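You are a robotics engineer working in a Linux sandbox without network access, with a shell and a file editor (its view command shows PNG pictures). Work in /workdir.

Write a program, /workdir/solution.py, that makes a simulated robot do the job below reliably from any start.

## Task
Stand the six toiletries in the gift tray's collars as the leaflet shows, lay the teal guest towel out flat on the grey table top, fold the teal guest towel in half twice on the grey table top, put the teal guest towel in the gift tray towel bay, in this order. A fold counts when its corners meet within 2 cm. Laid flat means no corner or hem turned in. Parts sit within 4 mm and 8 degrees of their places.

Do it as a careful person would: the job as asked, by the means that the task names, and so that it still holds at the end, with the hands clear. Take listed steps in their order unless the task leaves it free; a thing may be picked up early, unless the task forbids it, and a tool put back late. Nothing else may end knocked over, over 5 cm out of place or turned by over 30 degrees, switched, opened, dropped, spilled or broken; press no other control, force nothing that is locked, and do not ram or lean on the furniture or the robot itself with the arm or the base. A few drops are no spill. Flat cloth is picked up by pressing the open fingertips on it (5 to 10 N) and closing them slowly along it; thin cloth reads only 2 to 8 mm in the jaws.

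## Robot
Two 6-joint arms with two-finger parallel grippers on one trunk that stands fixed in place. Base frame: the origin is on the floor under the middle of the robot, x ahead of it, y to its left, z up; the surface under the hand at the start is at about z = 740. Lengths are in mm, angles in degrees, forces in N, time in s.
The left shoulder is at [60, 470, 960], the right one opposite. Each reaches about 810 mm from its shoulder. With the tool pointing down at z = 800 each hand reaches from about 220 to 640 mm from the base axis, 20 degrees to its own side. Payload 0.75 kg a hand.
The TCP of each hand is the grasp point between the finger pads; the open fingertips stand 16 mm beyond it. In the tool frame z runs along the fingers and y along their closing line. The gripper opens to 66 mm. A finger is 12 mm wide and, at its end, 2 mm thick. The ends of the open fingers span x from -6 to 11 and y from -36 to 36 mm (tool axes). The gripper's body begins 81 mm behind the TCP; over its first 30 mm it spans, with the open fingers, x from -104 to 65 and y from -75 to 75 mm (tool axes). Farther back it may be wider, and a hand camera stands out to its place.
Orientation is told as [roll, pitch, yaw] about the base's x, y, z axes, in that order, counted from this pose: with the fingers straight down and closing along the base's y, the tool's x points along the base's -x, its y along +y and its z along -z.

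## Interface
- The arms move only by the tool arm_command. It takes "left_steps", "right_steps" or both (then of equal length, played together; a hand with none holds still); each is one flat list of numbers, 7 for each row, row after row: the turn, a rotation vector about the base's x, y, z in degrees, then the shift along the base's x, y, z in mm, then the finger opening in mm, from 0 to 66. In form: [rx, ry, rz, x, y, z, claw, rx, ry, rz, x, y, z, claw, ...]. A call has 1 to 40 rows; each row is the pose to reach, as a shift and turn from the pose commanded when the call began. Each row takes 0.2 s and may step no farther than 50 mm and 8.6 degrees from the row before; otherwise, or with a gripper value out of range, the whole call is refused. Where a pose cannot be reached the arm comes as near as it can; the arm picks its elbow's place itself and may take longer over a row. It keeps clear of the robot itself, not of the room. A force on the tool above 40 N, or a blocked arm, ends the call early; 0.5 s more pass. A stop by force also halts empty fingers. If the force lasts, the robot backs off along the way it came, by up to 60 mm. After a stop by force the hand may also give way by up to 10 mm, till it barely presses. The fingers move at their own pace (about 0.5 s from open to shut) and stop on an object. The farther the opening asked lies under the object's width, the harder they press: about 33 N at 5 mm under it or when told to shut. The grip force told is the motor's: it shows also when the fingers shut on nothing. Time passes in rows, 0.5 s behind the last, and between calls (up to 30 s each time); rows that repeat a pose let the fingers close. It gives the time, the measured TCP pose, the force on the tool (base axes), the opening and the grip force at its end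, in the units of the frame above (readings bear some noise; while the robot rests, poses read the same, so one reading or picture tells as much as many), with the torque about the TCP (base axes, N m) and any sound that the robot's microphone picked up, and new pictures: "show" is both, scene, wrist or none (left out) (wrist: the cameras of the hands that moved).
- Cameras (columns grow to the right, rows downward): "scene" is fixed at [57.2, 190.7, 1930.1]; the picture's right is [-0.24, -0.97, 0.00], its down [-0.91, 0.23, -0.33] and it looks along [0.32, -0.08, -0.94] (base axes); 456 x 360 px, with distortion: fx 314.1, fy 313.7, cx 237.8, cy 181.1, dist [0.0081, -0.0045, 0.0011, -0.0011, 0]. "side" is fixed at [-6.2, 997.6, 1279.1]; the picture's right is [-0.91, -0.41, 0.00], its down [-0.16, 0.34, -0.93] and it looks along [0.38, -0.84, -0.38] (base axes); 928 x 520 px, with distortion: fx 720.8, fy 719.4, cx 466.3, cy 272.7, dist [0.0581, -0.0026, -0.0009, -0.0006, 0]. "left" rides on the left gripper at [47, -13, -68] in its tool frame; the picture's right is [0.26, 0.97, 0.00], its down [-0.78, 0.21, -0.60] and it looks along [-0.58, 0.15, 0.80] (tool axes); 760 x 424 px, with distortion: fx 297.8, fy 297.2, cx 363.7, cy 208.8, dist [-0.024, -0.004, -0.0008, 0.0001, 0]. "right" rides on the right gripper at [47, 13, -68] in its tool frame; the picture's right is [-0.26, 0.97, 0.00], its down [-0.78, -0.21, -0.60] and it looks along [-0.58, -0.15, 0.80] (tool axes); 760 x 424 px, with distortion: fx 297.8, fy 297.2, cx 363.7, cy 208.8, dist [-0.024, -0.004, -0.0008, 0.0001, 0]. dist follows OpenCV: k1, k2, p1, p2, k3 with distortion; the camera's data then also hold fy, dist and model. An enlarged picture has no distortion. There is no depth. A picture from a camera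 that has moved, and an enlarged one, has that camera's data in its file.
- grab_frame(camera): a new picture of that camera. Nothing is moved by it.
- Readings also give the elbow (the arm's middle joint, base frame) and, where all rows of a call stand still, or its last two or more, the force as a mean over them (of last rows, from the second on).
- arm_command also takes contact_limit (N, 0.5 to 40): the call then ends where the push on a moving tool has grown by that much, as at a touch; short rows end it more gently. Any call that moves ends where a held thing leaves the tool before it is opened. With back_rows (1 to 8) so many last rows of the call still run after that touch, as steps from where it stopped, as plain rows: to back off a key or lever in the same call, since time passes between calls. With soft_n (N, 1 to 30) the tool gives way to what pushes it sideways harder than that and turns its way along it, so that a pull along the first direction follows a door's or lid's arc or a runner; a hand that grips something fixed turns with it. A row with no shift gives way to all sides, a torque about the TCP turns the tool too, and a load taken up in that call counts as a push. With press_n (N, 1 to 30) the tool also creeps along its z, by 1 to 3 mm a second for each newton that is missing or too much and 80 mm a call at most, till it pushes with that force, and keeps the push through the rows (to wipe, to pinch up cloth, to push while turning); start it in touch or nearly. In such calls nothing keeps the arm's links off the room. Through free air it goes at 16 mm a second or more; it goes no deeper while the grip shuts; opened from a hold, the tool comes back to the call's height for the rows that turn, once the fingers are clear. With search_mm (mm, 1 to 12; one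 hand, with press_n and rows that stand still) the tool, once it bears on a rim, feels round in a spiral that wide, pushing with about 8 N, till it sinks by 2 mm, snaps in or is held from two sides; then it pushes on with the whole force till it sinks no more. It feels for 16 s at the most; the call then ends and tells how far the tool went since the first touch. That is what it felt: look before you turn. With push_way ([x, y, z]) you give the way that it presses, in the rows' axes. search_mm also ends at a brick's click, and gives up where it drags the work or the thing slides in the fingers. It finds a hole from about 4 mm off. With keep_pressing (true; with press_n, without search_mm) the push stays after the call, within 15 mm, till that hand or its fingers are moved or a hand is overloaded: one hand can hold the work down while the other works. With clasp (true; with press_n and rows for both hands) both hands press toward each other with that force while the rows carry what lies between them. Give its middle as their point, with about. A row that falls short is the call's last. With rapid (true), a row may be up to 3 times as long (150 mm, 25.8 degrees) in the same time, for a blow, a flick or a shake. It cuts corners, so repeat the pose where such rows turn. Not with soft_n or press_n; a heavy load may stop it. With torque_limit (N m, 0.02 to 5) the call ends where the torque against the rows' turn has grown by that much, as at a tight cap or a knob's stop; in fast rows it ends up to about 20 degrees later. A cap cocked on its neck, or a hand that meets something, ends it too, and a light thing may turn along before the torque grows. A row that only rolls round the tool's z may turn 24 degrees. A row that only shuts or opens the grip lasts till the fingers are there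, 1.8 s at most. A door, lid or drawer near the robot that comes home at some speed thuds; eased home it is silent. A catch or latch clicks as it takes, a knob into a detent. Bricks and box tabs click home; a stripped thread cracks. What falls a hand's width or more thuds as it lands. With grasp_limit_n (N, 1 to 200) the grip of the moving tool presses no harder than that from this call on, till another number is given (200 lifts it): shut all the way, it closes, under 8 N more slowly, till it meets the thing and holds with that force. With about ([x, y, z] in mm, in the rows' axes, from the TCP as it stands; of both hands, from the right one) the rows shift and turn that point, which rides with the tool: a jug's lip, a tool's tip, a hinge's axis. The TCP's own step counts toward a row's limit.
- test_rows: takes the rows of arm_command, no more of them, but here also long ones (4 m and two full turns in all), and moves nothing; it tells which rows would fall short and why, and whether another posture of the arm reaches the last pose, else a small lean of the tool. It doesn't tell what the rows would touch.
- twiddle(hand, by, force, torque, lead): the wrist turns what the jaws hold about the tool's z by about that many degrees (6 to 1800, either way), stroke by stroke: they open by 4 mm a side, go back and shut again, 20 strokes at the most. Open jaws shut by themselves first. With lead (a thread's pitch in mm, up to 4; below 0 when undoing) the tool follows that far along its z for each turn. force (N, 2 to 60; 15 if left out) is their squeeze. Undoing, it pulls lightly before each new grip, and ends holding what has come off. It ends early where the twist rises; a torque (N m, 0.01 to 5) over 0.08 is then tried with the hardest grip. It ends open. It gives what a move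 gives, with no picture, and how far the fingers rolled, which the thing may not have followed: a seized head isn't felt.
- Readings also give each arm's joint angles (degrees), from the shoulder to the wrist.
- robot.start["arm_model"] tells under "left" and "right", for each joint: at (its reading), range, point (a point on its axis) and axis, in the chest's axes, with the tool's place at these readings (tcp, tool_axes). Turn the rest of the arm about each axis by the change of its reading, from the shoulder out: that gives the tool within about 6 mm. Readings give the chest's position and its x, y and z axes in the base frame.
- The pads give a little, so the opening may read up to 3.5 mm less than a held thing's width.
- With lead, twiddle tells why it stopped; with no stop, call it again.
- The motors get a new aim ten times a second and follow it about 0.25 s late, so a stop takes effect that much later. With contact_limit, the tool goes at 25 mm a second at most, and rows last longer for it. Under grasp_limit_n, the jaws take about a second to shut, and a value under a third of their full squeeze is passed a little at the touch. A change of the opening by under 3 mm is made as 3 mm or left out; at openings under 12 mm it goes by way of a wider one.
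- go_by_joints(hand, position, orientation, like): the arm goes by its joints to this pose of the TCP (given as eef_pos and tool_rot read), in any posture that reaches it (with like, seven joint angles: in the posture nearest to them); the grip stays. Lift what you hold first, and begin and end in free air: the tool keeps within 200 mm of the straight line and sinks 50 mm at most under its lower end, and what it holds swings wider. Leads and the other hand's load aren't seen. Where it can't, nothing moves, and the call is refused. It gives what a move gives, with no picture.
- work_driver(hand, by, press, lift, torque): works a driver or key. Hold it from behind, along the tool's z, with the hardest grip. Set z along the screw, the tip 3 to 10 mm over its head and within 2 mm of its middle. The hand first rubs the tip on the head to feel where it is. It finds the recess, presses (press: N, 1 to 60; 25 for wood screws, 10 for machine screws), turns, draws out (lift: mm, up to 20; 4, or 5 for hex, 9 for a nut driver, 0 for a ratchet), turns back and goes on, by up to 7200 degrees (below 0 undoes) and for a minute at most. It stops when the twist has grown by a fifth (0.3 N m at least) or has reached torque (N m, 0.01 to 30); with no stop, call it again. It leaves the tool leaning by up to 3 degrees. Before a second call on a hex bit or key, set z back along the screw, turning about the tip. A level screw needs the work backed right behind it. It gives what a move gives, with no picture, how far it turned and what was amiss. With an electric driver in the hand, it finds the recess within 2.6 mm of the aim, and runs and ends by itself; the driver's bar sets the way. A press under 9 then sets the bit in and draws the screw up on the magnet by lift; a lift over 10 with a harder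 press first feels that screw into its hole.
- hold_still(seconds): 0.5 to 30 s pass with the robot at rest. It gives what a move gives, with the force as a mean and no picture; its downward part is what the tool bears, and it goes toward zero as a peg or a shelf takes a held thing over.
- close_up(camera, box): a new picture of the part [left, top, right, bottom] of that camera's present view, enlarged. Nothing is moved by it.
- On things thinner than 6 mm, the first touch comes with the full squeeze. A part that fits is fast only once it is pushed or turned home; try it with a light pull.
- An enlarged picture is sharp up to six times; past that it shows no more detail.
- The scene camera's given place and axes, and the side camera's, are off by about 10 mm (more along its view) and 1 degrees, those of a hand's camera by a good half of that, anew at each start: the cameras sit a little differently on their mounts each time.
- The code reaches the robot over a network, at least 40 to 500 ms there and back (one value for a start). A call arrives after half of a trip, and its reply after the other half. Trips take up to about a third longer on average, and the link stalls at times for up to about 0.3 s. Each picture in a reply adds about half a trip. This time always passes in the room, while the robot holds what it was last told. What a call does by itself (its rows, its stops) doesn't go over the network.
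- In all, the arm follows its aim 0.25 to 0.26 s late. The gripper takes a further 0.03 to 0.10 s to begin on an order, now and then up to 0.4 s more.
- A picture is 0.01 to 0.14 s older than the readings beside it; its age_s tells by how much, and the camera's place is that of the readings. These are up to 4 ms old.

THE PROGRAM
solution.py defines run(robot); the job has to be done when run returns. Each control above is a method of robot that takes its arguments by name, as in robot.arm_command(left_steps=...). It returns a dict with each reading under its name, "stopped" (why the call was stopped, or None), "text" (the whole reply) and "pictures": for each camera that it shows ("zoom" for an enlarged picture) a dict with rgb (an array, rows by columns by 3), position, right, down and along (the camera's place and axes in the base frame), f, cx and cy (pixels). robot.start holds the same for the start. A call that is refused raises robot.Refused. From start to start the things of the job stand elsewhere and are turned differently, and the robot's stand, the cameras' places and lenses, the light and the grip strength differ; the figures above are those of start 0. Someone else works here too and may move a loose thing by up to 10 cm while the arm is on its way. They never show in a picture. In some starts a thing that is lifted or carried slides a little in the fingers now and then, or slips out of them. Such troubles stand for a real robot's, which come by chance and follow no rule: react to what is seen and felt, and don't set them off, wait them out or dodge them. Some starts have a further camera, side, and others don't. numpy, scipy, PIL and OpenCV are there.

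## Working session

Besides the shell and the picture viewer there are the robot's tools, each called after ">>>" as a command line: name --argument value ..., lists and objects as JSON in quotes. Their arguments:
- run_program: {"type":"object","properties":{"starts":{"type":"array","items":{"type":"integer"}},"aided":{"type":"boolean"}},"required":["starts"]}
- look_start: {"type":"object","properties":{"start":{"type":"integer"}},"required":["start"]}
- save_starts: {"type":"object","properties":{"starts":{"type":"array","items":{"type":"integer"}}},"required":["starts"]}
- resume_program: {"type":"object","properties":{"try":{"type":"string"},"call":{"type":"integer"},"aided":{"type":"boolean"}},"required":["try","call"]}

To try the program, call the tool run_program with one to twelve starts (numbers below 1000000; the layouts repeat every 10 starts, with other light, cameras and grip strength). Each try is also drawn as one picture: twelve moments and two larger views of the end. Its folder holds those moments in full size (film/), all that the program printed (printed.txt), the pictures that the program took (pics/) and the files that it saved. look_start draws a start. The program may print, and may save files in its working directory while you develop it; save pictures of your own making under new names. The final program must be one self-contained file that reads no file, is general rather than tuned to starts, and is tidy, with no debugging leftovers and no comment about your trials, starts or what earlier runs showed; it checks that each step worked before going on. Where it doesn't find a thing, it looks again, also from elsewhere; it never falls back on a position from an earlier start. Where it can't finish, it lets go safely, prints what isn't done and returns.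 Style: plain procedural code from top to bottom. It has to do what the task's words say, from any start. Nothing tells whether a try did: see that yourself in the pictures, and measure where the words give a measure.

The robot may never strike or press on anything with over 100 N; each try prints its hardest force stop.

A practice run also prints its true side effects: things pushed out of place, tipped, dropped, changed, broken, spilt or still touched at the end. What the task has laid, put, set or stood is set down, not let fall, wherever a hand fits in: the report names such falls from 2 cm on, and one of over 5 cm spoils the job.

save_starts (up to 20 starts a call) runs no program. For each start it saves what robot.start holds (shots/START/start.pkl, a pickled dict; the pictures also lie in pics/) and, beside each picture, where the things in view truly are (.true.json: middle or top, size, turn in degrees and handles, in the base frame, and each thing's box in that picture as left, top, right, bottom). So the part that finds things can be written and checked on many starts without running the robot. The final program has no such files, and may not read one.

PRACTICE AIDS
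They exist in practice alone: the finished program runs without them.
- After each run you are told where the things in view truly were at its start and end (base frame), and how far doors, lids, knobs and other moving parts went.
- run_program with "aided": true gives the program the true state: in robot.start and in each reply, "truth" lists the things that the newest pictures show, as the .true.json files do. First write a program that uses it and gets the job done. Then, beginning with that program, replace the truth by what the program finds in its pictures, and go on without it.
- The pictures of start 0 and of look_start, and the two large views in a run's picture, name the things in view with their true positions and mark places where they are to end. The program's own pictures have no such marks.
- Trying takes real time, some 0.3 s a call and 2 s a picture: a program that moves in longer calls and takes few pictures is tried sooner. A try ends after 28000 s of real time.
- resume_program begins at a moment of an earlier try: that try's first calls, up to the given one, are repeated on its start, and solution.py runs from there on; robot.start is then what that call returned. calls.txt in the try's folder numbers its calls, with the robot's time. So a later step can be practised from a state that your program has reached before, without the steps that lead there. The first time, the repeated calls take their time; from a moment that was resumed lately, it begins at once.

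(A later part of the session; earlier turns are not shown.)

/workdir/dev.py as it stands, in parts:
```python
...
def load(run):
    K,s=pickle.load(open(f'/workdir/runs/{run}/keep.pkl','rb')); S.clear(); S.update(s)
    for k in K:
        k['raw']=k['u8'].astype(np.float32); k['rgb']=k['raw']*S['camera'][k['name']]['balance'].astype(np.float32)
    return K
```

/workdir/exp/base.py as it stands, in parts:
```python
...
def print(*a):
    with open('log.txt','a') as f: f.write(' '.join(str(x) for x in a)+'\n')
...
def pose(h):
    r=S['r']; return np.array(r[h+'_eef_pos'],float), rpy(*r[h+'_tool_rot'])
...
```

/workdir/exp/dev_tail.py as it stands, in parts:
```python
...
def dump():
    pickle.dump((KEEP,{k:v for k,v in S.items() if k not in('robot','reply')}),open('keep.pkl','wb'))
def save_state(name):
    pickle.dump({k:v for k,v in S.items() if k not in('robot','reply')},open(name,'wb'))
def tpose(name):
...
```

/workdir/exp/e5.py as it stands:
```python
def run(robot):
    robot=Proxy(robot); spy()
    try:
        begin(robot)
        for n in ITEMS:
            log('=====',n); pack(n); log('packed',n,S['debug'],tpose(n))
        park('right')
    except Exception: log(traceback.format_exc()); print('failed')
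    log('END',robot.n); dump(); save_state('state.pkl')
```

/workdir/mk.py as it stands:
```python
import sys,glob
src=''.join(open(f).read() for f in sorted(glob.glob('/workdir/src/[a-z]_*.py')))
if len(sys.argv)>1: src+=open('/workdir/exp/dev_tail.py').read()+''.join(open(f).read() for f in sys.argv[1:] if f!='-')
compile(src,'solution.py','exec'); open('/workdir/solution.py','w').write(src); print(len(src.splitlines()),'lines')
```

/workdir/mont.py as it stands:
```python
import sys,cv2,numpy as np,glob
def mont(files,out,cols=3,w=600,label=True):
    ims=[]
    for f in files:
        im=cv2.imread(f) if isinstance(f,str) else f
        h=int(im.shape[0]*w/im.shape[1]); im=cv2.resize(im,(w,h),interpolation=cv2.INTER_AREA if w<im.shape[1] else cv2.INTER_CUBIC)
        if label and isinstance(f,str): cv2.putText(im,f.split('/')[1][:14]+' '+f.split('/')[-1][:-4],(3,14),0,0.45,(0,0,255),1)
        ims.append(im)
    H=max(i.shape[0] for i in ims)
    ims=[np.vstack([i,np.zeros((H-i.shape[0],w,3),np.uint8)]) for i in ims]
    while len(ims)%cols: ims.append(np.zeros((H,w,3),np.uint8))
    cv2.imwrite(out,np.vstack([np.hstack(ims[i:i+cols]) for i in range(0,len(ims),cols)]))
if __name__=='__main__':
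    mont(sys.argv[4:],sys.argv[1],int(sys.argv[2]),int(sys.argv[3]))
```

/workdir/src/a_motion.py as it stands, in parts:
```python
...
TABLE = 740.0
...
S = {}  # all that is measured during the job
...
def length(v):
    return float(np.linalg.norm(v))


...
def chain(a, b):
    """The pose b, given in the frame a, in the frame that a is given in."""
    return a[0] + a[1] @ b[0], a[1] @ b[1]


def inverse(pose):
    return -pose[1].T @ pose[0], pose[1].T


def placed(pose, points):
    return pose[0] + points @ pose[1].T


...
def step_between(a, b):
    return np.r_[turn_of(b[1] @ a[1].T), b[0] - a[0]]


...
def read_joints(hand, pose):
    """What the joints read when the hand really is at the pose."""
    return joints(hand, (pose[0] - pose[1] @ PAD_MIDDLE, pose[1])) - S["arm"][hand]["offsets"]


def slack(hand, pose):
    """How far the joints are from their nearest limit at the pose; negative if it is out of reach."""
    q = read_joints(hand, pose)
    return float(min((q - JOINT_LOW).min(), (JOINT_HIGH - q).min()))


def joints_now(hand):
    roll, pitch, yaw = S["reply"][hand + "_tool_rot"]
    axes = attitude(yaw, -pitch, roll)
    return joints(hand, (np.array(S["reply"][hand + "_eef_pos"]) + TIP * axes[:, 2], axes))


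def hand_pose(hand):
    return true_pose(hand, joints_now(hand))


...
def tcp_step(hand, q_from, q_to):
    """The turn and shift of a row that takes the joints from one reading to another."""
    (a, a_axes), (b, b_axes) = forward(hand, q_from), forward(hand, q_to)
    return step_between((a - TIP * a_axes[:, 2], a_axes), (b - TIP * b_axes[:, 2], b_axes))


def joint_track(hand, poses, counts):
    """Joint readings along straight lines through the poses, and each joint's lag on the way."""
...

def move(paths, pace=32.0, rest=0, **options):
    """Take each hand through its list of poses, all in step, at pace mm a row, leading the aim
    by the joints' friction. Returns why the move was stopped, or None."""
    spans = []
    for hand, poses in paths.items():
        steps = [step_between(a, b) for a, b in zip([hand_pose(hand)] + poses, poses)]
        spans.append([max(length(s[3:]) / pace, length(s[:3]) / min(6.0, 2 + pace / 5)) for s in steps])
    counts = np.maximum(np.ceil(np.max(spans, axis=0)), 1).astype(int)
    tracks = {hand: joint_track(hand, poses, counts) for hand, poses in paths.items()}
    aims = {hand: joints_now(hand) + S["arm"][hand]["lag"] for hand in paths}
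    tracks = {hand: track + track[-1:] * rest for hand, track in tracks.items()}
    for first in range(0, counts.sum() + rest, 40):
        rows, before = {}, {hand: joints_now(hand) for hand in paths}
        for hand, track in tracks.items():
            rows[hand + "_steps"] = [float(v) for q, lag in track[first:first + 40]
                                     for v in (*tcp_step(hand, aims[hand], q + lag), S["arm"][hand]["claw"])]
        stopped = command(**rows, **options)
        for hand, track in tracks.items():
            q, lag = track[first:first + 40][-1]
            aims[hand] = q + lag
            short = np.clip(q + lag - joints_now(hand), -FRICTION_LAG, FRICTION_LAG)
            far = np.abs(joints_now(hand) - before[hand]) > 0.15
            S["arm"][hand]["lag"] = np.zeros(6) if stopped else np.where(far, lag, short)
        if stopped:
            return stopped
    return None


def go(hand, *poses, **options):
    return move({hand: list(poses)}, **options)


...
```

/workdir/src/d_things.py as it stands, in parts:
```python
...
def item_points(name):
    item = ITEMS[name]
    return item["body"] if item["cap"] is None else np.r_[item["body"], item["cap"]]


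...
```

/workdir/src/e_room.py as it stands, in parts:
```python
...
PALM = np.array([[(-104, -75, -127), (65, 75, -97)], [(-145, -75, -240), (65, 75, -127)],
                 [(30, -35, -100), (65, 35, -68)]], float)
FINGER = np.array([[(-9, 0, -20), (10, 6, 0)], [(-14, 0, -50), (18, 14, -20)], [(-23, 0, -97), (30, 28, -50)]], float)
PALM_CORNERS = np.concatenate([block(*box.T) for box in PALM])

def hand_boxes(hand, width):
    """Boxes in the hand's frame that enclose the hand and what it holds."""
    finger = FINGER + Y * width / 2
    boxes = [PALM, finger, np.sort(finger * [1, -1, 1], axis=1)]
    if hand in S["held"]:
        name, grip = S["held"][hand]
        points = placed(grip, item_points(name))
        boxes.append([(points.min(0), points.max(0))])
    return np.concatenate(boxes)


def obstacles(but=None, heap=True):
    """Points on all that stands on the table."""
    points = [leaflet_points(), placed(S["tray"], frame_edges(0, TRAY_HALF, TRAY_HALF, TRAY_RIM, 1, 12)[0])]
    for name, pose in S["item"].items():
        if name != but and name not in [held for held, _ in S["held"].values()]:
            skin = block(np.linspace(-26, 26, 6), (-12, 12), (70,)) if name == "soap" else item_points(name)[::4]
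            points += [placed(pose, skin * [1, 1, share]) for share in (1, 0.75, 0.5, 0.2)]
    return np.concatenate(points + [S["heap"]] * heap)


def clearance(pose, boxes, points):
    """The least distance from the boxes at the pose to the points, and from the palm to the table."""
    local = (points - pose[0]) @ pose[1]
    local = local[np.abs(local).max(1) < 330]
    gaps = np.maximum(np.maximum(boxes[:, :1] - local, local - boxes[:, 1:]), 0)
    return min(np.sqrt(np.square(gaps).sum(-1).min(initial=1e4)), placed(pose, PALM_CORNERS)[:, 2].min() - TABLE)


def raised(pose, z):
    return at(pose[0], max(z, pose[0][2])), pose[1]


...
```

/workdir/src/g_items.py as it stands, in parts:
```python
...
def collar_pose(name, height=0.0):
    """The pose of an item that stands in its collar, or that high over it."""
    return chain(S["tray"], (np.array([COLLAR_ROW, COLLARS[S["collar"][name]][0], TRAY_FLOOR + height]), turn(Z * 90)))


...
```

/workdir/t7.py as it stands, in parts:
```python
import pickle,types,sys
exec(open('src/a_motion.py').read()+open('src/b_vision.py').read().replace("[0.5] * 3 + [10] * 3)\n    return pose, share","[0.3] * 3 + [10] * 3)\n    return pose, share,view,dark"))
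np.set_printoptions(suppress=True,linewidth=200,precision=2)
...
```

>>> run_program --starts '[0,4,7,9]' --aided true

```text
start 0: the program ran to its end; ended at 156 s after 106 calls; force stops 0; side effects: gift foam is still touched; picture: runs/008_start0/film.png
truly, at the start (base frame, mm): small shower gel bottle middle [404.0, 226.0, 783.0], turned 6.0 degrees; small bath foam bottle middle [337.0, 403.0, 783.0], turned -108.0 degrees; rose soap carton middle [345.0, 283.0, 775.0], turned -160.0 degrees; body butter jar middle [664.0, 196.0, 760.0], turned 5.0 degrees; lip balm stick middle [549.0, 191.0, 773.0], turned -90.0 degrees; bath oil vial middle [565.0, 140.0, 772.0], turned -149.0 degrees; teal guest towel middle [350.0, -66.0, 762.0], its own corners [[333.0, 12.0, 743.0], [299.0, -99.0, 747.0], [292.0, -217.0, 749.0], [383.0, 17.0, 746.0]], 25% lying open; grey table top top [528.0, -100.0, 740.0], turned 90.0 degrees; gift tray towel bay top [328.0, -410.0, 746.0], turned 90.0 degrees; gift tray middle [363.0, -410.0, 755.0], turned -90.0 degrees; gift set leaflet middle [665.0, -140.0, 873.0], turned -96.0 degrees; folded orange t-shirt middle [369.0, 1030.0, 791.0], turned -90.0 degrees; folded orange t-shirt middle [370.0, 1025.0, 771.0], turned -89.0 degrees; folded orange t-shirt middle [368.0, 1032.0, 750.0], turned -91.0 degrees
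truly, at the end (base frame, mm): small shower gel bottle middle [465.0, -298.0, 789.0], turned -10.0 degrees; small bath foam bottle middle [241.0, 73.0, 811.0], turned -135.0 degrees; rose soap carton middle [345.0, 283.0, 775.0], turned -160.0 degrees; body butter jar middle [664.0, 196.0, 760.0], turned 5.0 degrees; lip balm stick middle [549.0, 191.0, 773.0], turned -90.0 degrees; bath oil vial middle [565.0, 140.0, 772.0], turned -149.0 degrees; teal guest towel middle [350.0, -66.0, 762.0], its own corners [[333.0, 12.0, 743.0], [299.0, -99.0, 747.0], [292.0, -217.0, 749.0], [383.0, 17.0, 746.0]], 25% lying open; grey table top top [528.0, -100.0, 740.0], turned 90.0 degrees; gift tray towel bay top [328.0, -410.0, 746.0], turned 90.0 degrees
failed

start 4: the program ran to its end; ended at 33 s after 25 calls; force stops 0; side effects: none; picture: runs/008_start4/film.png
truly, at the start (base frame, mm): small shower gel bottle middle [235.0, 135.0, 783.0], turned 0.0 degrees; small bath foam bottle middle [358.0, 194.0, 783.0], turned -62.0 degrees; rose soap carton middle [485.0, 322.0, 775.0], turned -39.0 degrees; body butter jar middle [384.0, 310.0, 760.0], turned 85.0 degrees; lip balm stick middle [307.0, 203.0, 773.0], turned -31.0 degrees; bath oil vial middle [424.0, 175.0, 772.0], turned 145.0 degrees; teal guest towel middle [437.0, -62.0, 763.0], its own corners [[453.0, 15.0, 743.0], [384.0, -62.0, 743.0], [354.0, -191.0, 746.0], [492.0, 0.0, 776.0]], 23% lying open; grey table top top [528.0, -100.0, 740.0], turned 90.0 degrees; gift tray towel bay top [328.0, -410.0, 746.0], turned 90.0 degrees; gift set leaflet middle [630.0, -201.0, 873.0], turned -92.0 degrees; gift tray middle [363.0, -410.0, 755.0], turned -90.0 degrees
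truly, at the end (base frame, mm): small shower gel bottle middle [235.0, 135.0, 783.0], turned 0.0 degrees; small bath foam bottle middle [358.0, 194.0, 783.0], turned -62.0 degrees; rose soap carton middle [485.0, 322.0, 775.0], turned -39.0 degrees; body butter jar middle [384.0, 310.0, 760.0], turned 85.0 degrees; lip balm stick middle [307.0, 203.0, 773.0], turned -31.0 degrees; bath oil vial middle [424.0, 175.0, 772.0], turned 145.0 degrees; teal guest towel middle [437.0, -62.0, 763.0], its own corners [[453.0, 15.0, 743.0], [384.0, -62.0, 743.0], [354.0, -191.0, 746.0], [492.0, 0.0, 776.0]], 23% lying open; grey table top top [528.0, -100.0, 740.0], turned 90.0 degrees; gift tray towel bay top [328.0, -410.0, 746.0], turned 90.0 degrees; gift tray middle [363.0, -410.0, 755.0], turned -90.0 degrees
failed

start 7: the program ran to its end; ended at 54 s after 29 calls; force stops 0; side effects: none; picture: runs/008_start7/film.png
truly, at the start (base frame, mm): small shower gel bottle middle [601.0, 364.0, 783.0], turned 160.0 degrees; small bath foam bottle middle [347.0, 56.0, 783.0], turned -140.0 degrees; rose soap carton middle [392.0, 288.0, 775.0], turned -168.0 degrees; body butter jar middle [484.0, 290.0, 760.0], turned -180.0 degrees; lip balm stick middle [403.0, 89.0, 773.0], turned -122.0 degrees; bath oil vial middle [569.0, 123.0, 772.0], turned -107.0 degrees; teal guest towel middle [491.0, 12.0, 763.0], its own corners [[491.0, 92.0, 743.0], [435.0, 4.0, 743.0], [422.0, -125.0, 748.0], [542.0, 89.0, 748.0]], 23% lying open; grey table top top [578.0, -50.0, 740.0], turned 90.0 degrees; gift tray towel bay top [378.0, -360.0, 746.0], turned 90.0 degrees; gift tray middle [413.0, -360.0, 755.0], turned -90.0 degrees; gift set leaflet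 middle [747.0, -27.0, 873.0], turned -77.0 degrees
truly, at the end (base frame, mm): small shower gel bottle middle [601.0, 364.0, 783.0], turned 160.0 degrees; small bath foam bottle middle [347.0, 56.0, 783.0], turned -140.0 degrees; rose soap carton middle [392.0, 288.0, 775.0], turned -168.0 degrees; body butter jar middle [484.0, 290.0, 760.0], turned -180.0 degrees; lip balm stick middle [403.0, 89.0, 773.0], turned -122.0 degrees; bath oil vial middle [569.0, 123.0, 772.0], turned -107.0 degrees; teal guest towel middle [491.0, 12.0, 763.0], its own corners [[491.0, 92.0, 743.0], [435.0, 4.0, 743.0], [422.0, -125.0, 748.0], [542.0, 89.0, 748.0]], 23% lying open; grey table top top [578.0, -50.0, 740.0], turned 90.0 degrees; gift tray towel bay top [378.0, -360.0, 746.0], turned 90.0 degrees; gift tray middle [413.0, -360.0, 755.0], turned -90.0 degrees
failed

start 9: the program ran to its end; ended at 149 s after 94 calls; force stops 0; side effects: gift foam is still touched; picture: runs/008_start9/film.png
truly, at the start (base frame, mm): small shower gel bottle middle [323.0, 174.0, 783.0], turned -100.0 degrees; small bath foam bottle middle [418.0, 210.0, 783.0], turned 65.0 degrees; rose soap carton middle [560.0, 125.0, 775.0], turned 84.0 degrees; body butter jar middle [418.0, 56.0, 760.0], turned 114.0 degrees; lip balm stick middle [387.0, -16.0, 773.0], turned 167.0 degrees; bath oil vial middle [488.0, 65.0, 772.0], turned 117.0 degrees; teal guest towel middle [510.0, -163.0, 763.0], its own corners [[491.0, -81.0, 743.0], [454.0, -178.0, 743.0], [457.0, -306.0, 749.0], [539.0, -93.0, 750.0]], 23% lying open; grey table top top [578.0, -150.0, 740.0], turned 90.0 degrees; gift tray towel bay top [378.0, -460.0, 746.0], turned 90.0 degrees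; gift tray middle [413.0, -460.0, 755.0], turned -90.0 degrees
truly, at the end (base frame, mm): small shower gel bottle middle [514.0, -347.0, 789.0], turned -70.0 degrees; small bath foam bottle middle [311.0, 30.0, 813.0], turned 4.0 degrees; rose soap carton middle [560.0, 125.0, 775.0], turned 84.0 degrees; body butter jar middle [418.0, 56.0, 760.0], turned 114.0 degrees; lip balm stick middle [387.0, -16.0, 773.0], turned 167.0 degrees; bath oil vial middle [488.0, 65.0, 772.0], turned 117.0 degrees; teal guest towel middle [510.0, -163.0, 763.0], its own corners [[491.0, -81.0, 743.0], [454.0, -178.0, 743.0], [457.0, -306.0, 749.0], [539.0, -93.0, 750.0]], 23% lying open; grey table top top [578.0, -150.0, 740.0], turned 90.0 degrees; gift tray towel bay top [378.0, -460.0, 746.0], turned 90.0 degrees
failed
```

```bash
cd /workdir/runs && tail -n 12 008_start4/log.txt; tail -n 12 008_start7/log.txt; sed -n '/^tray/,$p' 008_start0/log.txt | cut -c1-260
```

```text
    S["reply"] = S["robot"].arm_command(**arguments)
                 ~~~~~~~~~~~~~~~~~~~~~~^^^^^^^^^^^^^
  File "solution.py", line 1366, in call
    r=getattr(s.r,k)(**a); s.n+=1; s.note(r)
           ~~~~~~~~~~~~^^
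Refused: row 1 steps farther than a row can; nothing moved

END 24
    S["reply"] = S["robot"].arm_command(**arguments)
                 ~~~~~~~~~~~~~~~~~~~~~~^^^^^^^^^^^^^
  File "solution.py", line 1366, in call
    r=getattr(s.r,k)(**a); s.n+=1; s.note(r)
           ~~~~~~~~~~~~^^
Refused: row 1 steps farther than a row can; nothing moved

END 28
tray [ 355.9 -411.   740. ] [ 363. -410.  755.  -90.    0.]
left [-1.6  0.5 -0.7  3.6  1.1  2. ] [-0.1  0.   0.1]
right [ 0.3 -0.1  0.2 -1.1  2.   1. ] [-0.2 -0.3  0.1]
#41 close_up scene look<take_stock<begin
#42 t=55 real=63 move<travel<overview r n=9 [ 248.4 -150.  1066. ] F=[-4.2 -7.5 -6.3] o=66.1 g=0.1   
#43 grab_frame right look<overview<take_stock<begin
#44 t=58 real=66 move<travel<park r n=9 [ 296.9 -489.4 1043.7] F=[-5.3  0.9 -3.5] o=66.1 g=0.0   
#45 t=60 real=68 move<travel<overview l n=9 [ 246.8  150.1 1066.5] F=[-3.6  8.1 -5. ] o=66.1 g=0.1   
#46 grab_frame left look<overview<take_stock<begin
#47 t=62 real=70 move<travel<overview l n=8 [ 295.1  479.7 1073.5] F=[-6.2 -0.8 -5. ] o=66.1 g=0.0   
#48 grab_frame left look<overview<take_stock<begin
leaflet (array([ 671.3, -146.7,  740. ]), -94.0) [ 665. -140.  873.  -96.    0.]
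shower gel [402.9 223.9 782.8] 2 True [404. 226. 783.   6.   0.]
bath foam [336.9 401.7 783. ] 4 True [ 337.  403.  783. -108.    0.]
soap [343.6 281.3 774.8] 22 True [ 345.  283.  775. -160.    0.]
body butter [662.2 191.3 760.5] 7 True [664. 196. 760.   5.   0.]
lip balm [546.4 186.6 773.2] -3 True [549. 191. 773. -90.   0.]
bath oil [559.  137.  771.9] -5 True [ 565.  140.  772. -149.    0.]
===== shower gel
#49 t=71 real=83 move<travel<pick l n=9 [385.9 235.1 841.1] F=[-6.2  6.   1.6] o=55.1 g=0.1   
#50 close_up left look<examine<pick<pack
   fit shower gel examine share=0.77 step=[-0.3  0.9 -1.7 -0.5  0.3 -0.7] mid=[403.1 224.5 782.2] tilt=0.2 true=[404. 226. 783.   6.   0.]
#51 t=72 real=85 move<settle<pick<pack l n=1 [390.4 232.  842.7] F=[-7.5  4.6  1. ] o=55.1 g=0.0   
#52 t=74 real=86 move<pick<pack l n=5 [402.3 223.3 783.4] F=[-7.4  3.7  2.8] o=55.1 g=0.0   
#53 grab_frame left look<pick<pack
   fit shower gel pick share=0.63 step=[-0.1  0.2  0.7 -0.9  0.5  0.7] mid=[402.4 225.  782.9] tilt=0.4 true=[404. 226. 783.   6.   0.]
#54 t=76 real=88 set_claws<pick<pack l n=7 [404.4 222.3 784.1] F=[-2.8  2.   2.1] o=26.4 g=32.8   
#55 t=77 real=89 move<pick<pack l n=2 [402.5 224.3 817. ] F=[-1.4 -0.7 -6.5] o=26.4 g=33.3   
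#56 t=79 real=92 move<travel<carry l n=8 [243.3  73.2 813.6] F=[-4.5  8.   0.9] o=26.4 g=33.6   
#57 grab_frame left look<set_down<pack
   fit shower gel feel_grip share=0.70 step=[ 0.4  0.7  0.1  0.6 -0.  -0.1] mid=[242.8  75.6 812.4] tilt=0.9 true=[246.  77. 813. -24.   1.]
#58 t=80 real=94 move<settle<set_down<pack l n=2 [242.4  75.1 799.2] F=[1.7 0.2 2.9] o=26.4 g=33.0   
#59 t=82 real=95 move<set_down<pack l n=5 [242.6  70.6 783.9] F=[-2.8  8.6  5.5] o=26.4 g=33.3   
#60 t=84 real=97 set_claws<let_go<set_down<pack l n=4 [243.1  68.6 783.4] F=[-1.   2.8  1.9] o=43.5 g=0.0   
#61 t=85 real=98 move<let_go<set_down l n=4 [231.6  87.1 841.5] F=[ 3.9 -7.8 -2.7] o=43.5 g=0.1   
#62 t=88 real=99 move<travel<overview l n=8 [ 249.1  324.8 1077.7] F=[-0.6  0.  -4.3] o=43.5 g=0.0   
#63 grab_frame left look<overview<pack
#64 t=92 real=104 move<travel<pick r n=15 [232.   48.2 832.3] F=[ -2.9 -11.5   1.3] o=55.1 g=0.0   
#65 close_up right look<examine<pick<pack
   fit shower gel examine share=0.74 step=[-0.9 -0.  -0.2 -2.1 -1.3 -2.4] mid=[240.1  72.3 780.6] tilt=0.9 true=[246.  73. 783. -24.   0.]
#66 t=93 real=105 move<settle<pick<pack r n=1 [234.5  54.7 836.3] F=[-0.6  2.8 -4.8] o=55.1 g=0.1   
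#67 t=94 real=107 move<pick<pack r n=5 [242.1  71.9 785. ] F=[ -2.2 -12.2   2.3] o=55.1 g=0.1   
#68 t=95 real=107 move<settle<pick<pack r n=1 [241.6  74.5 781.6] F=[ -3.2 -12.2   2.2] o=55.1 g=0.0   
#69 grab_frame right look<pick<pack
   fit shower gel pick share=0.63 step=[-0.7  0.3  0.7 -0.6 -1.   0.5] mid=[239.7  71.8 781.1] tilt=1.7 true=[246.  73. 783. -24.   0.]
#70 t=97 real=110 set_claws<pick<pack r n=7 [240.9  76.2 782. ] F=[ -3.5 -12.1   2.3] o=26.4 g=32.3   
#71 t=98 real=111 move<pick<pack r n=2 [239.3  75.1 810.3] F=[ 1.5 -0.5 -6.3] o=26.4 g=32.0   
#72 t=103 real=115 move<travel<carry r n=20 [ 455.3 -290.1  845.3] F=[1.7 0.8 2.8] o=26.4 g=33.0   
#73 grab_frame right look<insert<pack
   tray share=0.96 step=[-0.3 -0.1 -0.  -1.5 -0.3 -0.7] at=[ 354.4 -411.3  739.3] [-0.3 -0.1 -0.4]
#74 t=104 real=118 move<settle<insert<pack r n=4 [ 454.7 -295.4  811.1] F=[-3.3 -1.9  1.4] o=26.4 g=32.1   
#75 t=105 real=119 move<settle<insert<pack r n=1 [ 458.4 -293.   814.9] F=[-9.1 -3.5  0.5] o=26.4 g=31.8   
#76 t=106 real=120 move<settle<insert<pack r n=1 [ 457.  -293.1  813. ] F=[ 8.6  2.  -2.5] o=26.4 g=32.0   
#77 grab_frame right look<insert<pack
   fit shower gel feel_grip share=0.33 step=[-1.5  0.2 -0.  -0.9  0.9 -0.6] mid=[ 456.2 -296.9  811.5] tilt=1.8 true=[ 464. -296.  811.  -10.    1.]
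   tray share=0.93 step=[ 0.3  0.1  0.  -0.1 -0.5  0.3] at=[ 354.2 -411.8  739.6] [ 0.1  0.  -0.4]
#78 t=107 real=122 move<settle<insert<pack r n=1 [ 455.  -294.1  812.2] F=[ 9.9  3.  -4.3] o=26.4 g=32.1   
#79 t=108 real=123 move<settle<insert<pack r n=1 [ 457.  -294.6  813.9] F=[-0.4 -0.9 -5.5] o=26.4 g=32.0   
#80 t=110 real=125 move<insert<pack r n=7 [ 457.1 -295.2  790.9] F=[ 2.1 -1.4  4.4] o=26.4 g=32.3   
#81 t=111 real=126 set_claws<let_go<insert<pack r n=4 [ 456.7 -294.5  790.3] F=[2.8 0.7 3.2] o=42.9 g=0.1   
#82 t=113 real=127 move<let_go<insert r n=4 [ 457.8 -316.6  848. ] F=[-0.3  0.4 -5.8] o=42.9 g=0.0   
#83 close_up right look<in_collar<pack
   tray share=0.95 step=[-0.4 -0.2 -0.1  0.5  1.  -0. ] at=[ 354.8 -410.8  739.5] [-0.3 -0.2 -0.5]
   fit shower gel in_collar share=0.57 step=[ 1.   0.5 -0.2 -0.2  1.6  0.9] mid=[ 457.3 -298.6  789.2] tilt=0.7 true=[ 465. -298.  789.  -10.    0.]
packed shower gel (array([ 1. ,  0.5, -0.2, -0.2,  1.6,  0.9]), np.float64(0.5703125)) [ 465. -298.  789.  -10.    0.]
===== bath foam
#84 t=117 real=131 move<travel<park r n=16 [ 298.6 -490.2 1046.6] F=[ 1.   0.9 -5.7] o=42.9 g=0.0   
#85 t=120 real=132 move<travel<pick l n=10 [325.8 420.5 836.6] F=[ 1.2 -1.8  4.2] o=54.5 g=0.2   
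#86 close_up left look<examine<pick<pack
   fit bath foam examine share=0.96 step=[ 0.5  0.6  2.8 -0.1  1.   0.3] mid=[337.2 402.3 783.2] tilt=0.5 true=[ 337.  403.  783. -108.    0.]
#87 t=121 real=135 move<settle<pick<pack l n=1 [334.1 421.8 843.1] F=[ 0.2 -2.7 -5.2] o=54.5 g=0.1   
#88 t=122 real=136 move<pick<pack l n=5 [336.3 401.  783.6] F=[2.4 1.  3.3] o=54.5 g=0.1   
#89 grab_frame left look<pick<pack
   fit bath foam pick share=0.81 step=[ 0.5  0.5 -0.2 -0.3 -0.  -0.6] mid=[337.2 401.9 782.6] tilt=1.2 true=[ 337.  403.  783. -108.    0.]
#90 t=125 real=139 set_claws<pick<pack l n=7 [335.3 400.6 782.4] F=[-0.7  1.2  3.2] o=26.4 g=32.8   
#91 t=126 real=139 move<pick<pack l n=2 [338.6 401.  818. ] F=[-0.5  1.3 -6.9] o=26.4 g=32.8   
#92 t=132 real=145 move<travel<carry l n=25 [239.   77.9 808.3] F=[ 0.8 -1.2  3.2] o=26.4 g=32.0   
#93 grab_frame left look<set_down<pack
   fit bath foam feel_grip share=0.92 step=[ 1.6 -0.4 -0.   0.6 -0.2  0.1] mid=[239.7  78.  808.6] tilt=2.1 true=[ 244.   80.  809. -135.    0.]
#94 t=133 real=147 move<settle<set_down<pack l n=2 [238.7  75.2 796.4] F=[ 1.2 -1.   3.3] o=26.4 g=32.6   
#95 t=134 real=148 move<set_down<pack l n=5 [238.4  74.  782.1] F=[-0.7 -0.5  5.7] o=26.4 g=32.6   
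#96 t=136 real=150 set_claws<let_go<set_down<pack l n=4 [239.8  75.6 780. ] F=[-1.5  2.4  2.4] o=43.5 g=0.1   
#97 t=137 real=150 move<let_go<set_down l n=4 [244.4  94.  840.7] F=[ 4.1 -6.9 -4.3] o=43.5 g=0.0   
#98 t=141 real=153 move<travel<overview l n=14 [ 247.1  327.1 1076.1] F=[-0.8 -0.6 -4.9] o=43.5 g=0.0   
#99 grab_frame left look<overview<pack
#100 t=145 real=157 move<travel<pick r n=15 [232.2  47.9 830.3] F=[ -4.8 -10.6   1.4] o=55.1 g=0.0   
#101 close_up right look<examine<pick<pack
   fit bath foam examine share=0.81 step=[-0.9 -0.1  2.6 -1.8 -1.4 -2.4] mid=[237.3  73.1 780.6] tilt=0.9 true=[ 243.   74.  783. -135.    0.]
#102 t=146 real=159 move<settle<pick<pack r n=2 [234.   54.6 834.5] F=[ 1.1 -0.7 -4.8] o=55.1 g=0.1   
#103 t=148 real=160 move<pick<pack r n=5 [237.3  74.3 785.8] F=[ -3.6 -12.3   3.9] o=55.1 g=0.1   
#104 grab_frame right look<pick<pack
   fit bath foam pick share=0.67 step=[-0.7  0.2  0.1 -0.3 -0.9  0.3] mid=[237.2  72.7 780.9] tilt=1.6 true=[ 243.   74.  783. -135.    0.]
#105 t=155 real=166 set_claws<pick<pack r n=7 [236.4  76.9 786.2] F=[-1.9 -6.8  1.9] o=26.7 g=29.2   
#106 t=156 real=167 move<pick<pack r n=2 [236.4  73.9 814.1] F=[ 0.5  0.2 -6.2] o=26.7 g=28.7   
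Traceback (most recent call last):
  File "solution.py", line 1414, in run
    log('=====',n); pack(n); log('packed',n,S['debug'],tpose(n))
                    ~~~~^^^
  File "solution.py", line 1343, in pack
    insert(hand)
    ~~~~~~^^^^^^
  File "solution.py", line 1273, in insert
    if not carry(hand, collar_pose(name, depth + 25)):
           ~~~~~^^^^^^^^^^^^^^^^^^^^^^^^^^^^^^^^^^^^^
  File "solution.py", line 1194, in carry
    travel(hand, chain(item_goal, inverse(S["held"][hand][1])), pace=30)
    ~~~~~~^^^^^^^^^^^^^^^^^^^^^^^^^^^^^^^^^^^^^^^^^^^^^^^^^^^^^^^^^^^^^^
  File "solution.py", line 894, in travel
    return go(hand, *route_to(hand, goal, but), **options)
                     ~~~~~~~~^^^^^^^^^^^^^^^^^
  File "solution.py", line 889, in route_to
    raise GiveUp("the %s hand has no clear way" % hand)
<run_path>.GiveUp: the right hand has no clear way

END 106
```

```bash
cd /workdir && tail -n 22 runs/008_start9/log.txt | head -8 | cut -c1-250; tail -n 3 runs/008_start9/log.txt;  grep -n "^#2[2-4]" runs/008_start4/log.txt; grep -n 'File "solution' runs/008_start4/log.txt runs/008_start7/log.txt | head -20
cat > t19.py <<'E'
exec(open('dev.py').read())
S.update(pickle.load(open('runs/008_start0/state.pkl','rb')))
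name,grip=S['held']['right']; start=chain(S['item'][name],inverse(grip))
goal=chain(collar_pose(name,43.5),inverse(grip))
print(start[0],read_joints('right',start),goal[0],read_joints('right',goal),slack('right',goal))
boxes=hand_boxes('right',0); pts=obstacles()
print(clearance(start,boxes,pts),clearance(goal,boxes,pts))
for b in boxes: print(b.ravel(),clearance(start,b[None],pts),clearance(goal,b[None],pts))
E
python3 t19.py
```

```text
#94 t=149 real=154 move<pick<pack r n=2 [317.6  32.5 817.6] F=[-1.1 -0.2 -6.1] o=26.6 g=22.0   
Traceback (most recent call last):
  File "solution.py", line 1414, in run
    log('=====',n); pack(n); log('packed',n,S['debug'],tpose(n))
                    ~~~~^^^
  File "solution.py", line 1343, in pack
    insert(hand)
    ~~~~~~^^^^^^
<run_path>.GiveUp: the right hand has no clear way

END 94
22:#22 grab_frame left look<learn_the_rig<begin
23:#23 close_up scene look<learn_the_rig<begin
24:#24 close_up left look<learn_the_rig<begin
runs/008_start4/log.txt:26:  File "solution.py", line 1412, in run
runs/008_start4/log.txt:29:  File "solution.py", line 1403, in begin
runs/008_start4/log.txt:32:  File "solution.py", line 971, in learn_the_rig
runs/008_start4/log.txt:35:  File "solution.py", line 894, in travel
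runs/008_start4/log.txt:37:  File "solution.py", line 220, in go
runs/008_start4/log.txt:39:  File "solution.py", line 207, in move
runs/008_start4/log.txt:41:  File "solution.py", line 165, in command
runs/008_start4/log.txt:44:  File "solution.py", line 1366, in call
runs/008_start7/log.txt:30:  File "solution.py", line 1412, in run
runs/008_start7/log.txt:33:  File "solution.py", line 1403, in begin
runs/008_start7/log.txt:36:  File "solution.py", line 971, in learn_the_rig
runs/008_start7/log.txt:39:  File "solution.py", line 894, in travel
runs/008_start7/log.txt:41:  File "solution.py", line 220, in go
runs/008_start7/log.txt:43:  File "solution.py", line 207, in move
runs/008_start7/log.txt:45:  File "solution.py", line 165, in command
runs/008_start7/log.txt:48:  File "solution.py", line 1366, in call
[236.39  73.91 814.11] [ 71.4   50.23 -22.86   2.63  40.82  -5.52] [ 456.57 -334.07  837.16] [  8.62  31.8    5.11  27.08  50.39 -97.6 ] 35.3941367687334
54.76882688545103 0.0
[-104.  -75. -127.   65.   75.  -97.] 90.83055236688672 100.0
[-145.  -75. -240.   65.   75. -127.] 100.0 100.0
[  30.  -35. -100.   65.   35.  -68.] 88.70538196515918 98.75040966096638
[ -9.   0. -20.  10.   6.   0.] 88.17479010857522 20.490404200526527
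[-14.   0. -50.  18.  14. -20.] 95.22968078361805 36.53035825528548
[-23.   0. -97.  30.  28. -50.] 100.0 65.2090309139353
[ -9.  -6. -20.  10.  -0.   0.] 83.81453453152183 20.482316132070064
[-14. -14. -50.  18.  -0. -20.] 86.20258005179808 36.520642576924466
[-23. -28. -97.  30.  -0. -50.] 92.14636672671512 65.19780362633949
[-17.23 -14.4  -39.89  34.95  14.35  48.07] 54.76882688545103 0.0
```

```bash
cd /workdir && python3 - <<'E'
p='src/e_room.py'; s=open(p).read()
a=s.index("def hand_boxes"); b=s.index("def obstacles")
s=s[:a]+'''def hand_boxes(hand, width):
    """Boxes that enclose the hand and what it holds, in sets, each with its frame in the hand's."""
    finger = FINGER + Y * width / 2
    sets = [((np.zeros(3), np.eye(3)), np.concatenate([PALM, finger, np.sort(finger * [1, -1, 1], axis=1)]))]
    if hand in S["held"]:
        name, grip = S["held"][hand]
        sets.append((grip, np.array([[item_points(name).min(0), item_points(name).max(0)]])))
    return sets


'''+s[b:]
a=s.index("    local = (points - pose[0]) @ pose[1]\n"); b=s.index("def raised")
s=s[:a]+'''    least = placed(pose, PALM_CORNERS)[:, 2].min() - TABLE
    for frame, bounds in boxes:
        local = placed(inverse(chain(pose, frame)), points)
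        local = local[np.abs(local).max(1) < 330]
        gaps = np.maximum(np.maximum(bounds[:, :1] - local, local - bounds[:, 1:]), 0)
        least = min(least, np.sqrt(np.square(gaps).sum(-1).min(initial=1e4)))
    return least


'''+s[b:]
open(p,'w').write(s)

p='src/a_motion.py'; s=open(p).read()
a=s.index("def move(paths"); b=s.index("def go(hand")
s=s[:a]+'''def eased(tracks, aims):
    """The tracks, with further rows wherever one would step farther than a row may."""
    result = {hand: [] for hand in tracks}
    for i in range(len(next(iter(tracks.values())))):
        steps = [tcp_step(hand, aims[hand], sum(track[i])) for hand, track in tracks.items()]
        parts = 1 + int(max(max(length(step[:3]) / 8.2, length(step[3:]) / 48) for step in steps))
        for hand, track in tracks.items():
            q, lag = track[i]
            result[hand] += [(aim - lag, lag) for aim in np.linspace(aims[hand], q + lag, parts + 1)[1:]]
        aims = {hand: sum(track[i]) for hand, track in tracks.items()}
    return result


def move(paths, pace=32.0, rest=0, **options):
    """Take each hand through its list of poses, all in step, at pace mm a row, leading the aim
    by the joints' friction. Returns why the move was stopped, or None."""
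    spans = []
    for hand, poses in paths.items():
        steps = [step_between(a, b) for a, b in zip([hand_pose(hand)] + poses, poses)]
        spans.append([max(length(s[3:]) / pace, length(s[:3]) / min(6.0, 2 + pace / 5)) for s in steps])
    counts = np.maximum(np.ceil(np.max(spans, axis=0)), 1).astype(int)
    tracks = {hand: joint_track(hand, poses, counts) for hand, poses in paths.items()}
    aims = {hand: joints_now(hand) + S["arm"][hand]["lag"] for hand in paths}
    tracks = eased({hand: track + track[-1:] * rest for hand, track in tracks.items()}, aims)
    for first in range(0, len(next(iter(tracks.values()))), 40):
'''+s[s.index("        rows, before = {}"):]
open(p,'w').write(s)
p='exp/dev_tail.py'; s=open(p).read()
s=s.replace("""def save_state(name):
    pickle.dump({k:v for k,v in S.items() if k not in('robot','reply')},open(name,'wb'))""","""def save_state(name):
    pickle.dump(dict({k:v for k,v in S.items() if k not in('robot','reply')},reply={k:v for k,v in S['reply'].items() if k!='pictures'}),open(name,'wb'))""")
open(p,'w').write(s)
E
python3 mk.py exp/e5.py
```

```text
1432 lines
```

>>> run_program --starts '[0,4,7,9]' --aided true

```text
start 0: the program ran to its end; ended at 540 s after 434 calls; force stops 0; side effects: none; picture: runs/009_start0/film.png
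truly, at the start (base frame, mm): small shower gel bottle middle [404.0, 226.0, 783.0], turned 6.0 degrees; small bath foam bottle middle [337.0, 403.0, 783.0], turned -108.0 degrees; rose soap carton middle [345.0, 283.0, 775.0], turned -160.0 degrees; body butter jar middle [664.0, 196.0, 760.0], turned 5.0 degrees; lip balm stick middle [549.0, 191.0, 773.0], turned -90.0 degrees; bath oil vial middle [565.0, 140.0, 772.0], turned -149.0 degrees; teal guest towel middle [350.0, -66.0, 762.0], its own corners [[333.0, 12.0, 743.0], [299.0, -99.0, 747.0], [292.0, -217.0, 749.0], [383.0, 17.0, 746.0]], 25% lying open; grey table top top [528.0, -100.0, 740.0], turned 90.0 degrees; gift tray towel bay top [328.0, -410.0, 746.0], turned 90.0 degrees; gift tray middle [363.0, -410.0, 755.0], turned -90.0 degrees; gift set leaflet middle [665.0, -140.0, 873.0], turned -96.0 degrees; folded orange t-shirt middle [369.0, 1030.0, 791.0], turned -90.0 degrees; folded orange t-shirt middle [370.0, 1025.0, 771.0], turned -89.0 degrees; folded orange t-shirt middle [368.0, 1032.0, 750.0], turned -91.0 degrees
truly, at the end (base frame, mm): small shower gel bottle middle [460.0, -296.0, 789.0], turned -9.0 degrees; small bath foam bottle middle [460.0, -336.0, 789.0], turned -122.0 degrees; rose soap carton middle [462.0, -389.0, 781.0], turned 91.0 degrees; body butter jar middle [239.0, 74.0, 760.0], turned -69.0 degrees; lip balm stick middle [549.0, 191.0, 773.0], turned -90.0 degrees; bath oil vial middle [565.0, 140.0, 772.0], turned -149.0 degrees; teal guest towel middle [350.0, -66.0, 762.0], its own corners [[333.0, 12.0, 743.0], [299.0, -99.0, 747.0], [292.0, -217.0, 749.0], [383.0, 17.0, 746.0]], 25% lying open; grey table top top [528.0, -100.0, 740.0], turned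 90.0 degrees; gift tray towel bay top [325.0, -411.0, 746.0], turned 91.0 degrees
failed

start 4: the program ran to its end; ended at 460 s after 330 calls; force stops 0; side effects: none; picture: runs/009_start4/film.png
truly, at the start (base frame, mm): small shower gel bottle middle [235.0, 135.0, 783.0], turned 0.0 degrees; small bath foam bottle middle [358.0, 194.0, 783.0], turned -62.0 degrees; rose soap carton middle [485.0, 322.0, 775.0], turned -39.0 degrees; body butter jar middle [384.0, 310.0, 760.0], turned 85.0 degrees; lip balm stick middle [307.0, 203.0, 773.0], turned -31.0 degrees; bath oil vial middle [424.0, 175.0, 772.0], turned 145.0 degrees; teal guest towel middle [437.0, -62.0, 763.0], its own corners [[453.0, 15.0, 743.0], [384.0, -62.0, 743.0], [354.0, -191.0, 746.0], [492.0, 0.0, 776.0]], 23% lying open; grey table top top [528.0, -100.0, 740.0], turned 90.0 degrees; gift tray towel bay top [328.0, -410.0, 746.0], turned 90.0 degrees; gift set leaflet middle [630.0, -201.0, 873.0], turned -92.0 degrees; gift tray middle [363.0, -410.0, 755.0], turned -90.0 degrees
truly, at the end (base frame, mm): small shower gel bottle middle [456.0, -298.0, 789.0], turned 10.0 degrees; small bath foam bottle middle [456.0, -337.0, 789.0], turned -81.0 degrees; rose soap carton middle [457.0, -391.0, 781.0], turned -89.0 degrees; body butter jar middle [458.0, -451.0, 766.0], turned 56.0 degrees; lip balm stick middle [458.0, -494.0, 779.0], turned -20.0 degrees; bath oil vial middle [458.0, -525.0, 778.0], turned 141.0 degrees; teal guest towel middle [437.0, -62.0, 763.0], its own corners [[453.0, 15.0, 743.0], [384.0, -62.0, 743.0], [354.0, -191.0, 746.0], [492.0, 0.0, 776.0]], 23% lying open; grey table top top [528.0, -100.0, 740.0], turned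 90.0 degrees; gift tray towel bay top [320.0, -411.0, 746.0], turned 91.0 degrees; gift tray middle [355.0, -411.0, 755.0], turned -89.0 degrees

start 7: the program ran to its end; ended at 902 s after 575 calls; force stops 0; side effects: none; picture: runs/009_start7/film.png
truly, at the start (base frame, mm): small shower gel bottle middle [601.0, 364.0, 783.0], turned 160.0 degrees; small bath foam bottle middle [347.0, 56.0, 783.0], turned -140.0 degrees; rose soap carton middle [392.0, 288.0, 775.0], turned -168.0 degrees; body butter jar middle [484.0, 290.0, 760.0], turned -180.0 degrees; lip balm stick middle [403.0, 89.0, 773.0], turned -122.0 degrees; bath oil vial middle [569.0, 123.0, 772.0], turned -107.0 degrees; teal guest towel middle [491.0, 12.0, 763.0], its own corners [[491.0, 92.0, 743.0], [435.0, 4.0, 743.0], [422.0, -125.0, 748.0], [542.0, 89.0, 748.0]], 23% lying open; grey table top top [578.0, -50.0, 740.0], turned 90.0 degrees; gift tray towel bay top [378.0, -360.0, 746.0], turned 90.0 degrees; gift tray middle [413.0, -360.0, 755.0], turned -90.0 degrees; gift set leaflet middle [747.0, -27.0, 873.0], turned -77.0 degrees
truly, at the end (base frame, mm): small shower gel bottle middle [512.0, -247.0, 789.0], turned 172.0 degrees; small bath foam bottle middle [514.0, -287.0, 789.0], turned -112.0 degrees; rose soap carton middle [513.0, -340.0, 781.0], turned 90.0 degrees; body butter jar middle [513.0, -400.0, 766.0], turned -104.0 degrees; lip balm stick middle [513.0, -444.0, 779.0], turned -92.0 degrees; bath oil vial middle [569.0, 123.0, 772.0], turned -107.0 degrees; teal guest towel middle [491.0, 12.0, 763.0], its own corners [[491.0, 92.0, 743.0], [435.0, 4.0, 743.0], [422.0, -125.0, 748.0], [542.0, 89.0, 748.0]], 23% lying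 open; grey table top top [578.0, -50.0, 740.0], turned 90.0 degrees; gift tray towel bay top [376.0, -359.0, 746.0], turned 90.0 degrees; gift tray middle [411.0, -359.0, 755.0], turned -90.0 degrees; bath bead box middle [858.0, -650.0, 777.0], turned -86.0 degrees
failed

start 9: the program ran to its end; ended at 480 s after 312 calls; force stops 0; side effects: none; picture: runs/009_start9/film.png
truly, at the start (base frame, mm): small shower gel bottle middle [323.0, 174.0, 783.0], turned -100.0 degrees; small bath foam bottle middle [418.0, 210.0, 783.0], turned 65.0 degrees; rose soap carton middle [560.0, 125.0, 775.0], turned 84.0 degrees; body butter jar middle [418.0, 56.0, 760.0], turned 114.0 degrees; lip balm stick middle [387.0, -16.0, 773.0], turned 167.0 degrees; bath oil vial middle [488.0, 65.0, 772.0], turned 117.0 degrees; teal guest towel middle [510.0, -163.0, 763.0], its own corners [[491.0, -81.0, 743.0], [454.0, -178.0, 743.0], [457.0, -306.0, 749.0], [539.0, -93.0, 750.0]], 23% lying open; grey table top top [578.0, -150.0, 740.0], turned 90.0 degrees; gift tray towel bay top [378.0, -460.0, 746.0], turned 90.0 degrees; gift tray middle [413.0, -460.0, 755.0], turned -90.0 degrees
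truly, at the end (base frame, mm): small shower gel bottle middle [509.0, -359.0, 789.0], turned -70.0 degrees; small bath foam bottle middle [509.0, -399.0, 789.0], turned 31.0 degrees; rose soap carton middle [508.0, -452.0, 781.0], turned 90.0 degrees; body butter jar middle [507.0, -512.0, 766.0], turned 172.0 degrees; lip balm stick middle [508.0, -555.0, 779.0], turned -165.0 degrees; bath oil vial middle [507.0, -587.0, 778.0], turned 161.0 degrees; teal guest towel middle [510.0, -163.0, 763.0], its own corners [[491.0, -81.0, 743.0], [454.0, -178.0, 743.0], [457.0, -306.0, 749.0], [539.0, -93.0, 750.0]], 23% lying open; grey table top top [578.0, -150.0, 740.0], turned 90.0 degrees; gift tray towel bay top [371.0, -469.0, 746.0], turned 89.0 degrees; gift tray middle [406.0, -470.0, 755.0], turned -91.0 degrees
```

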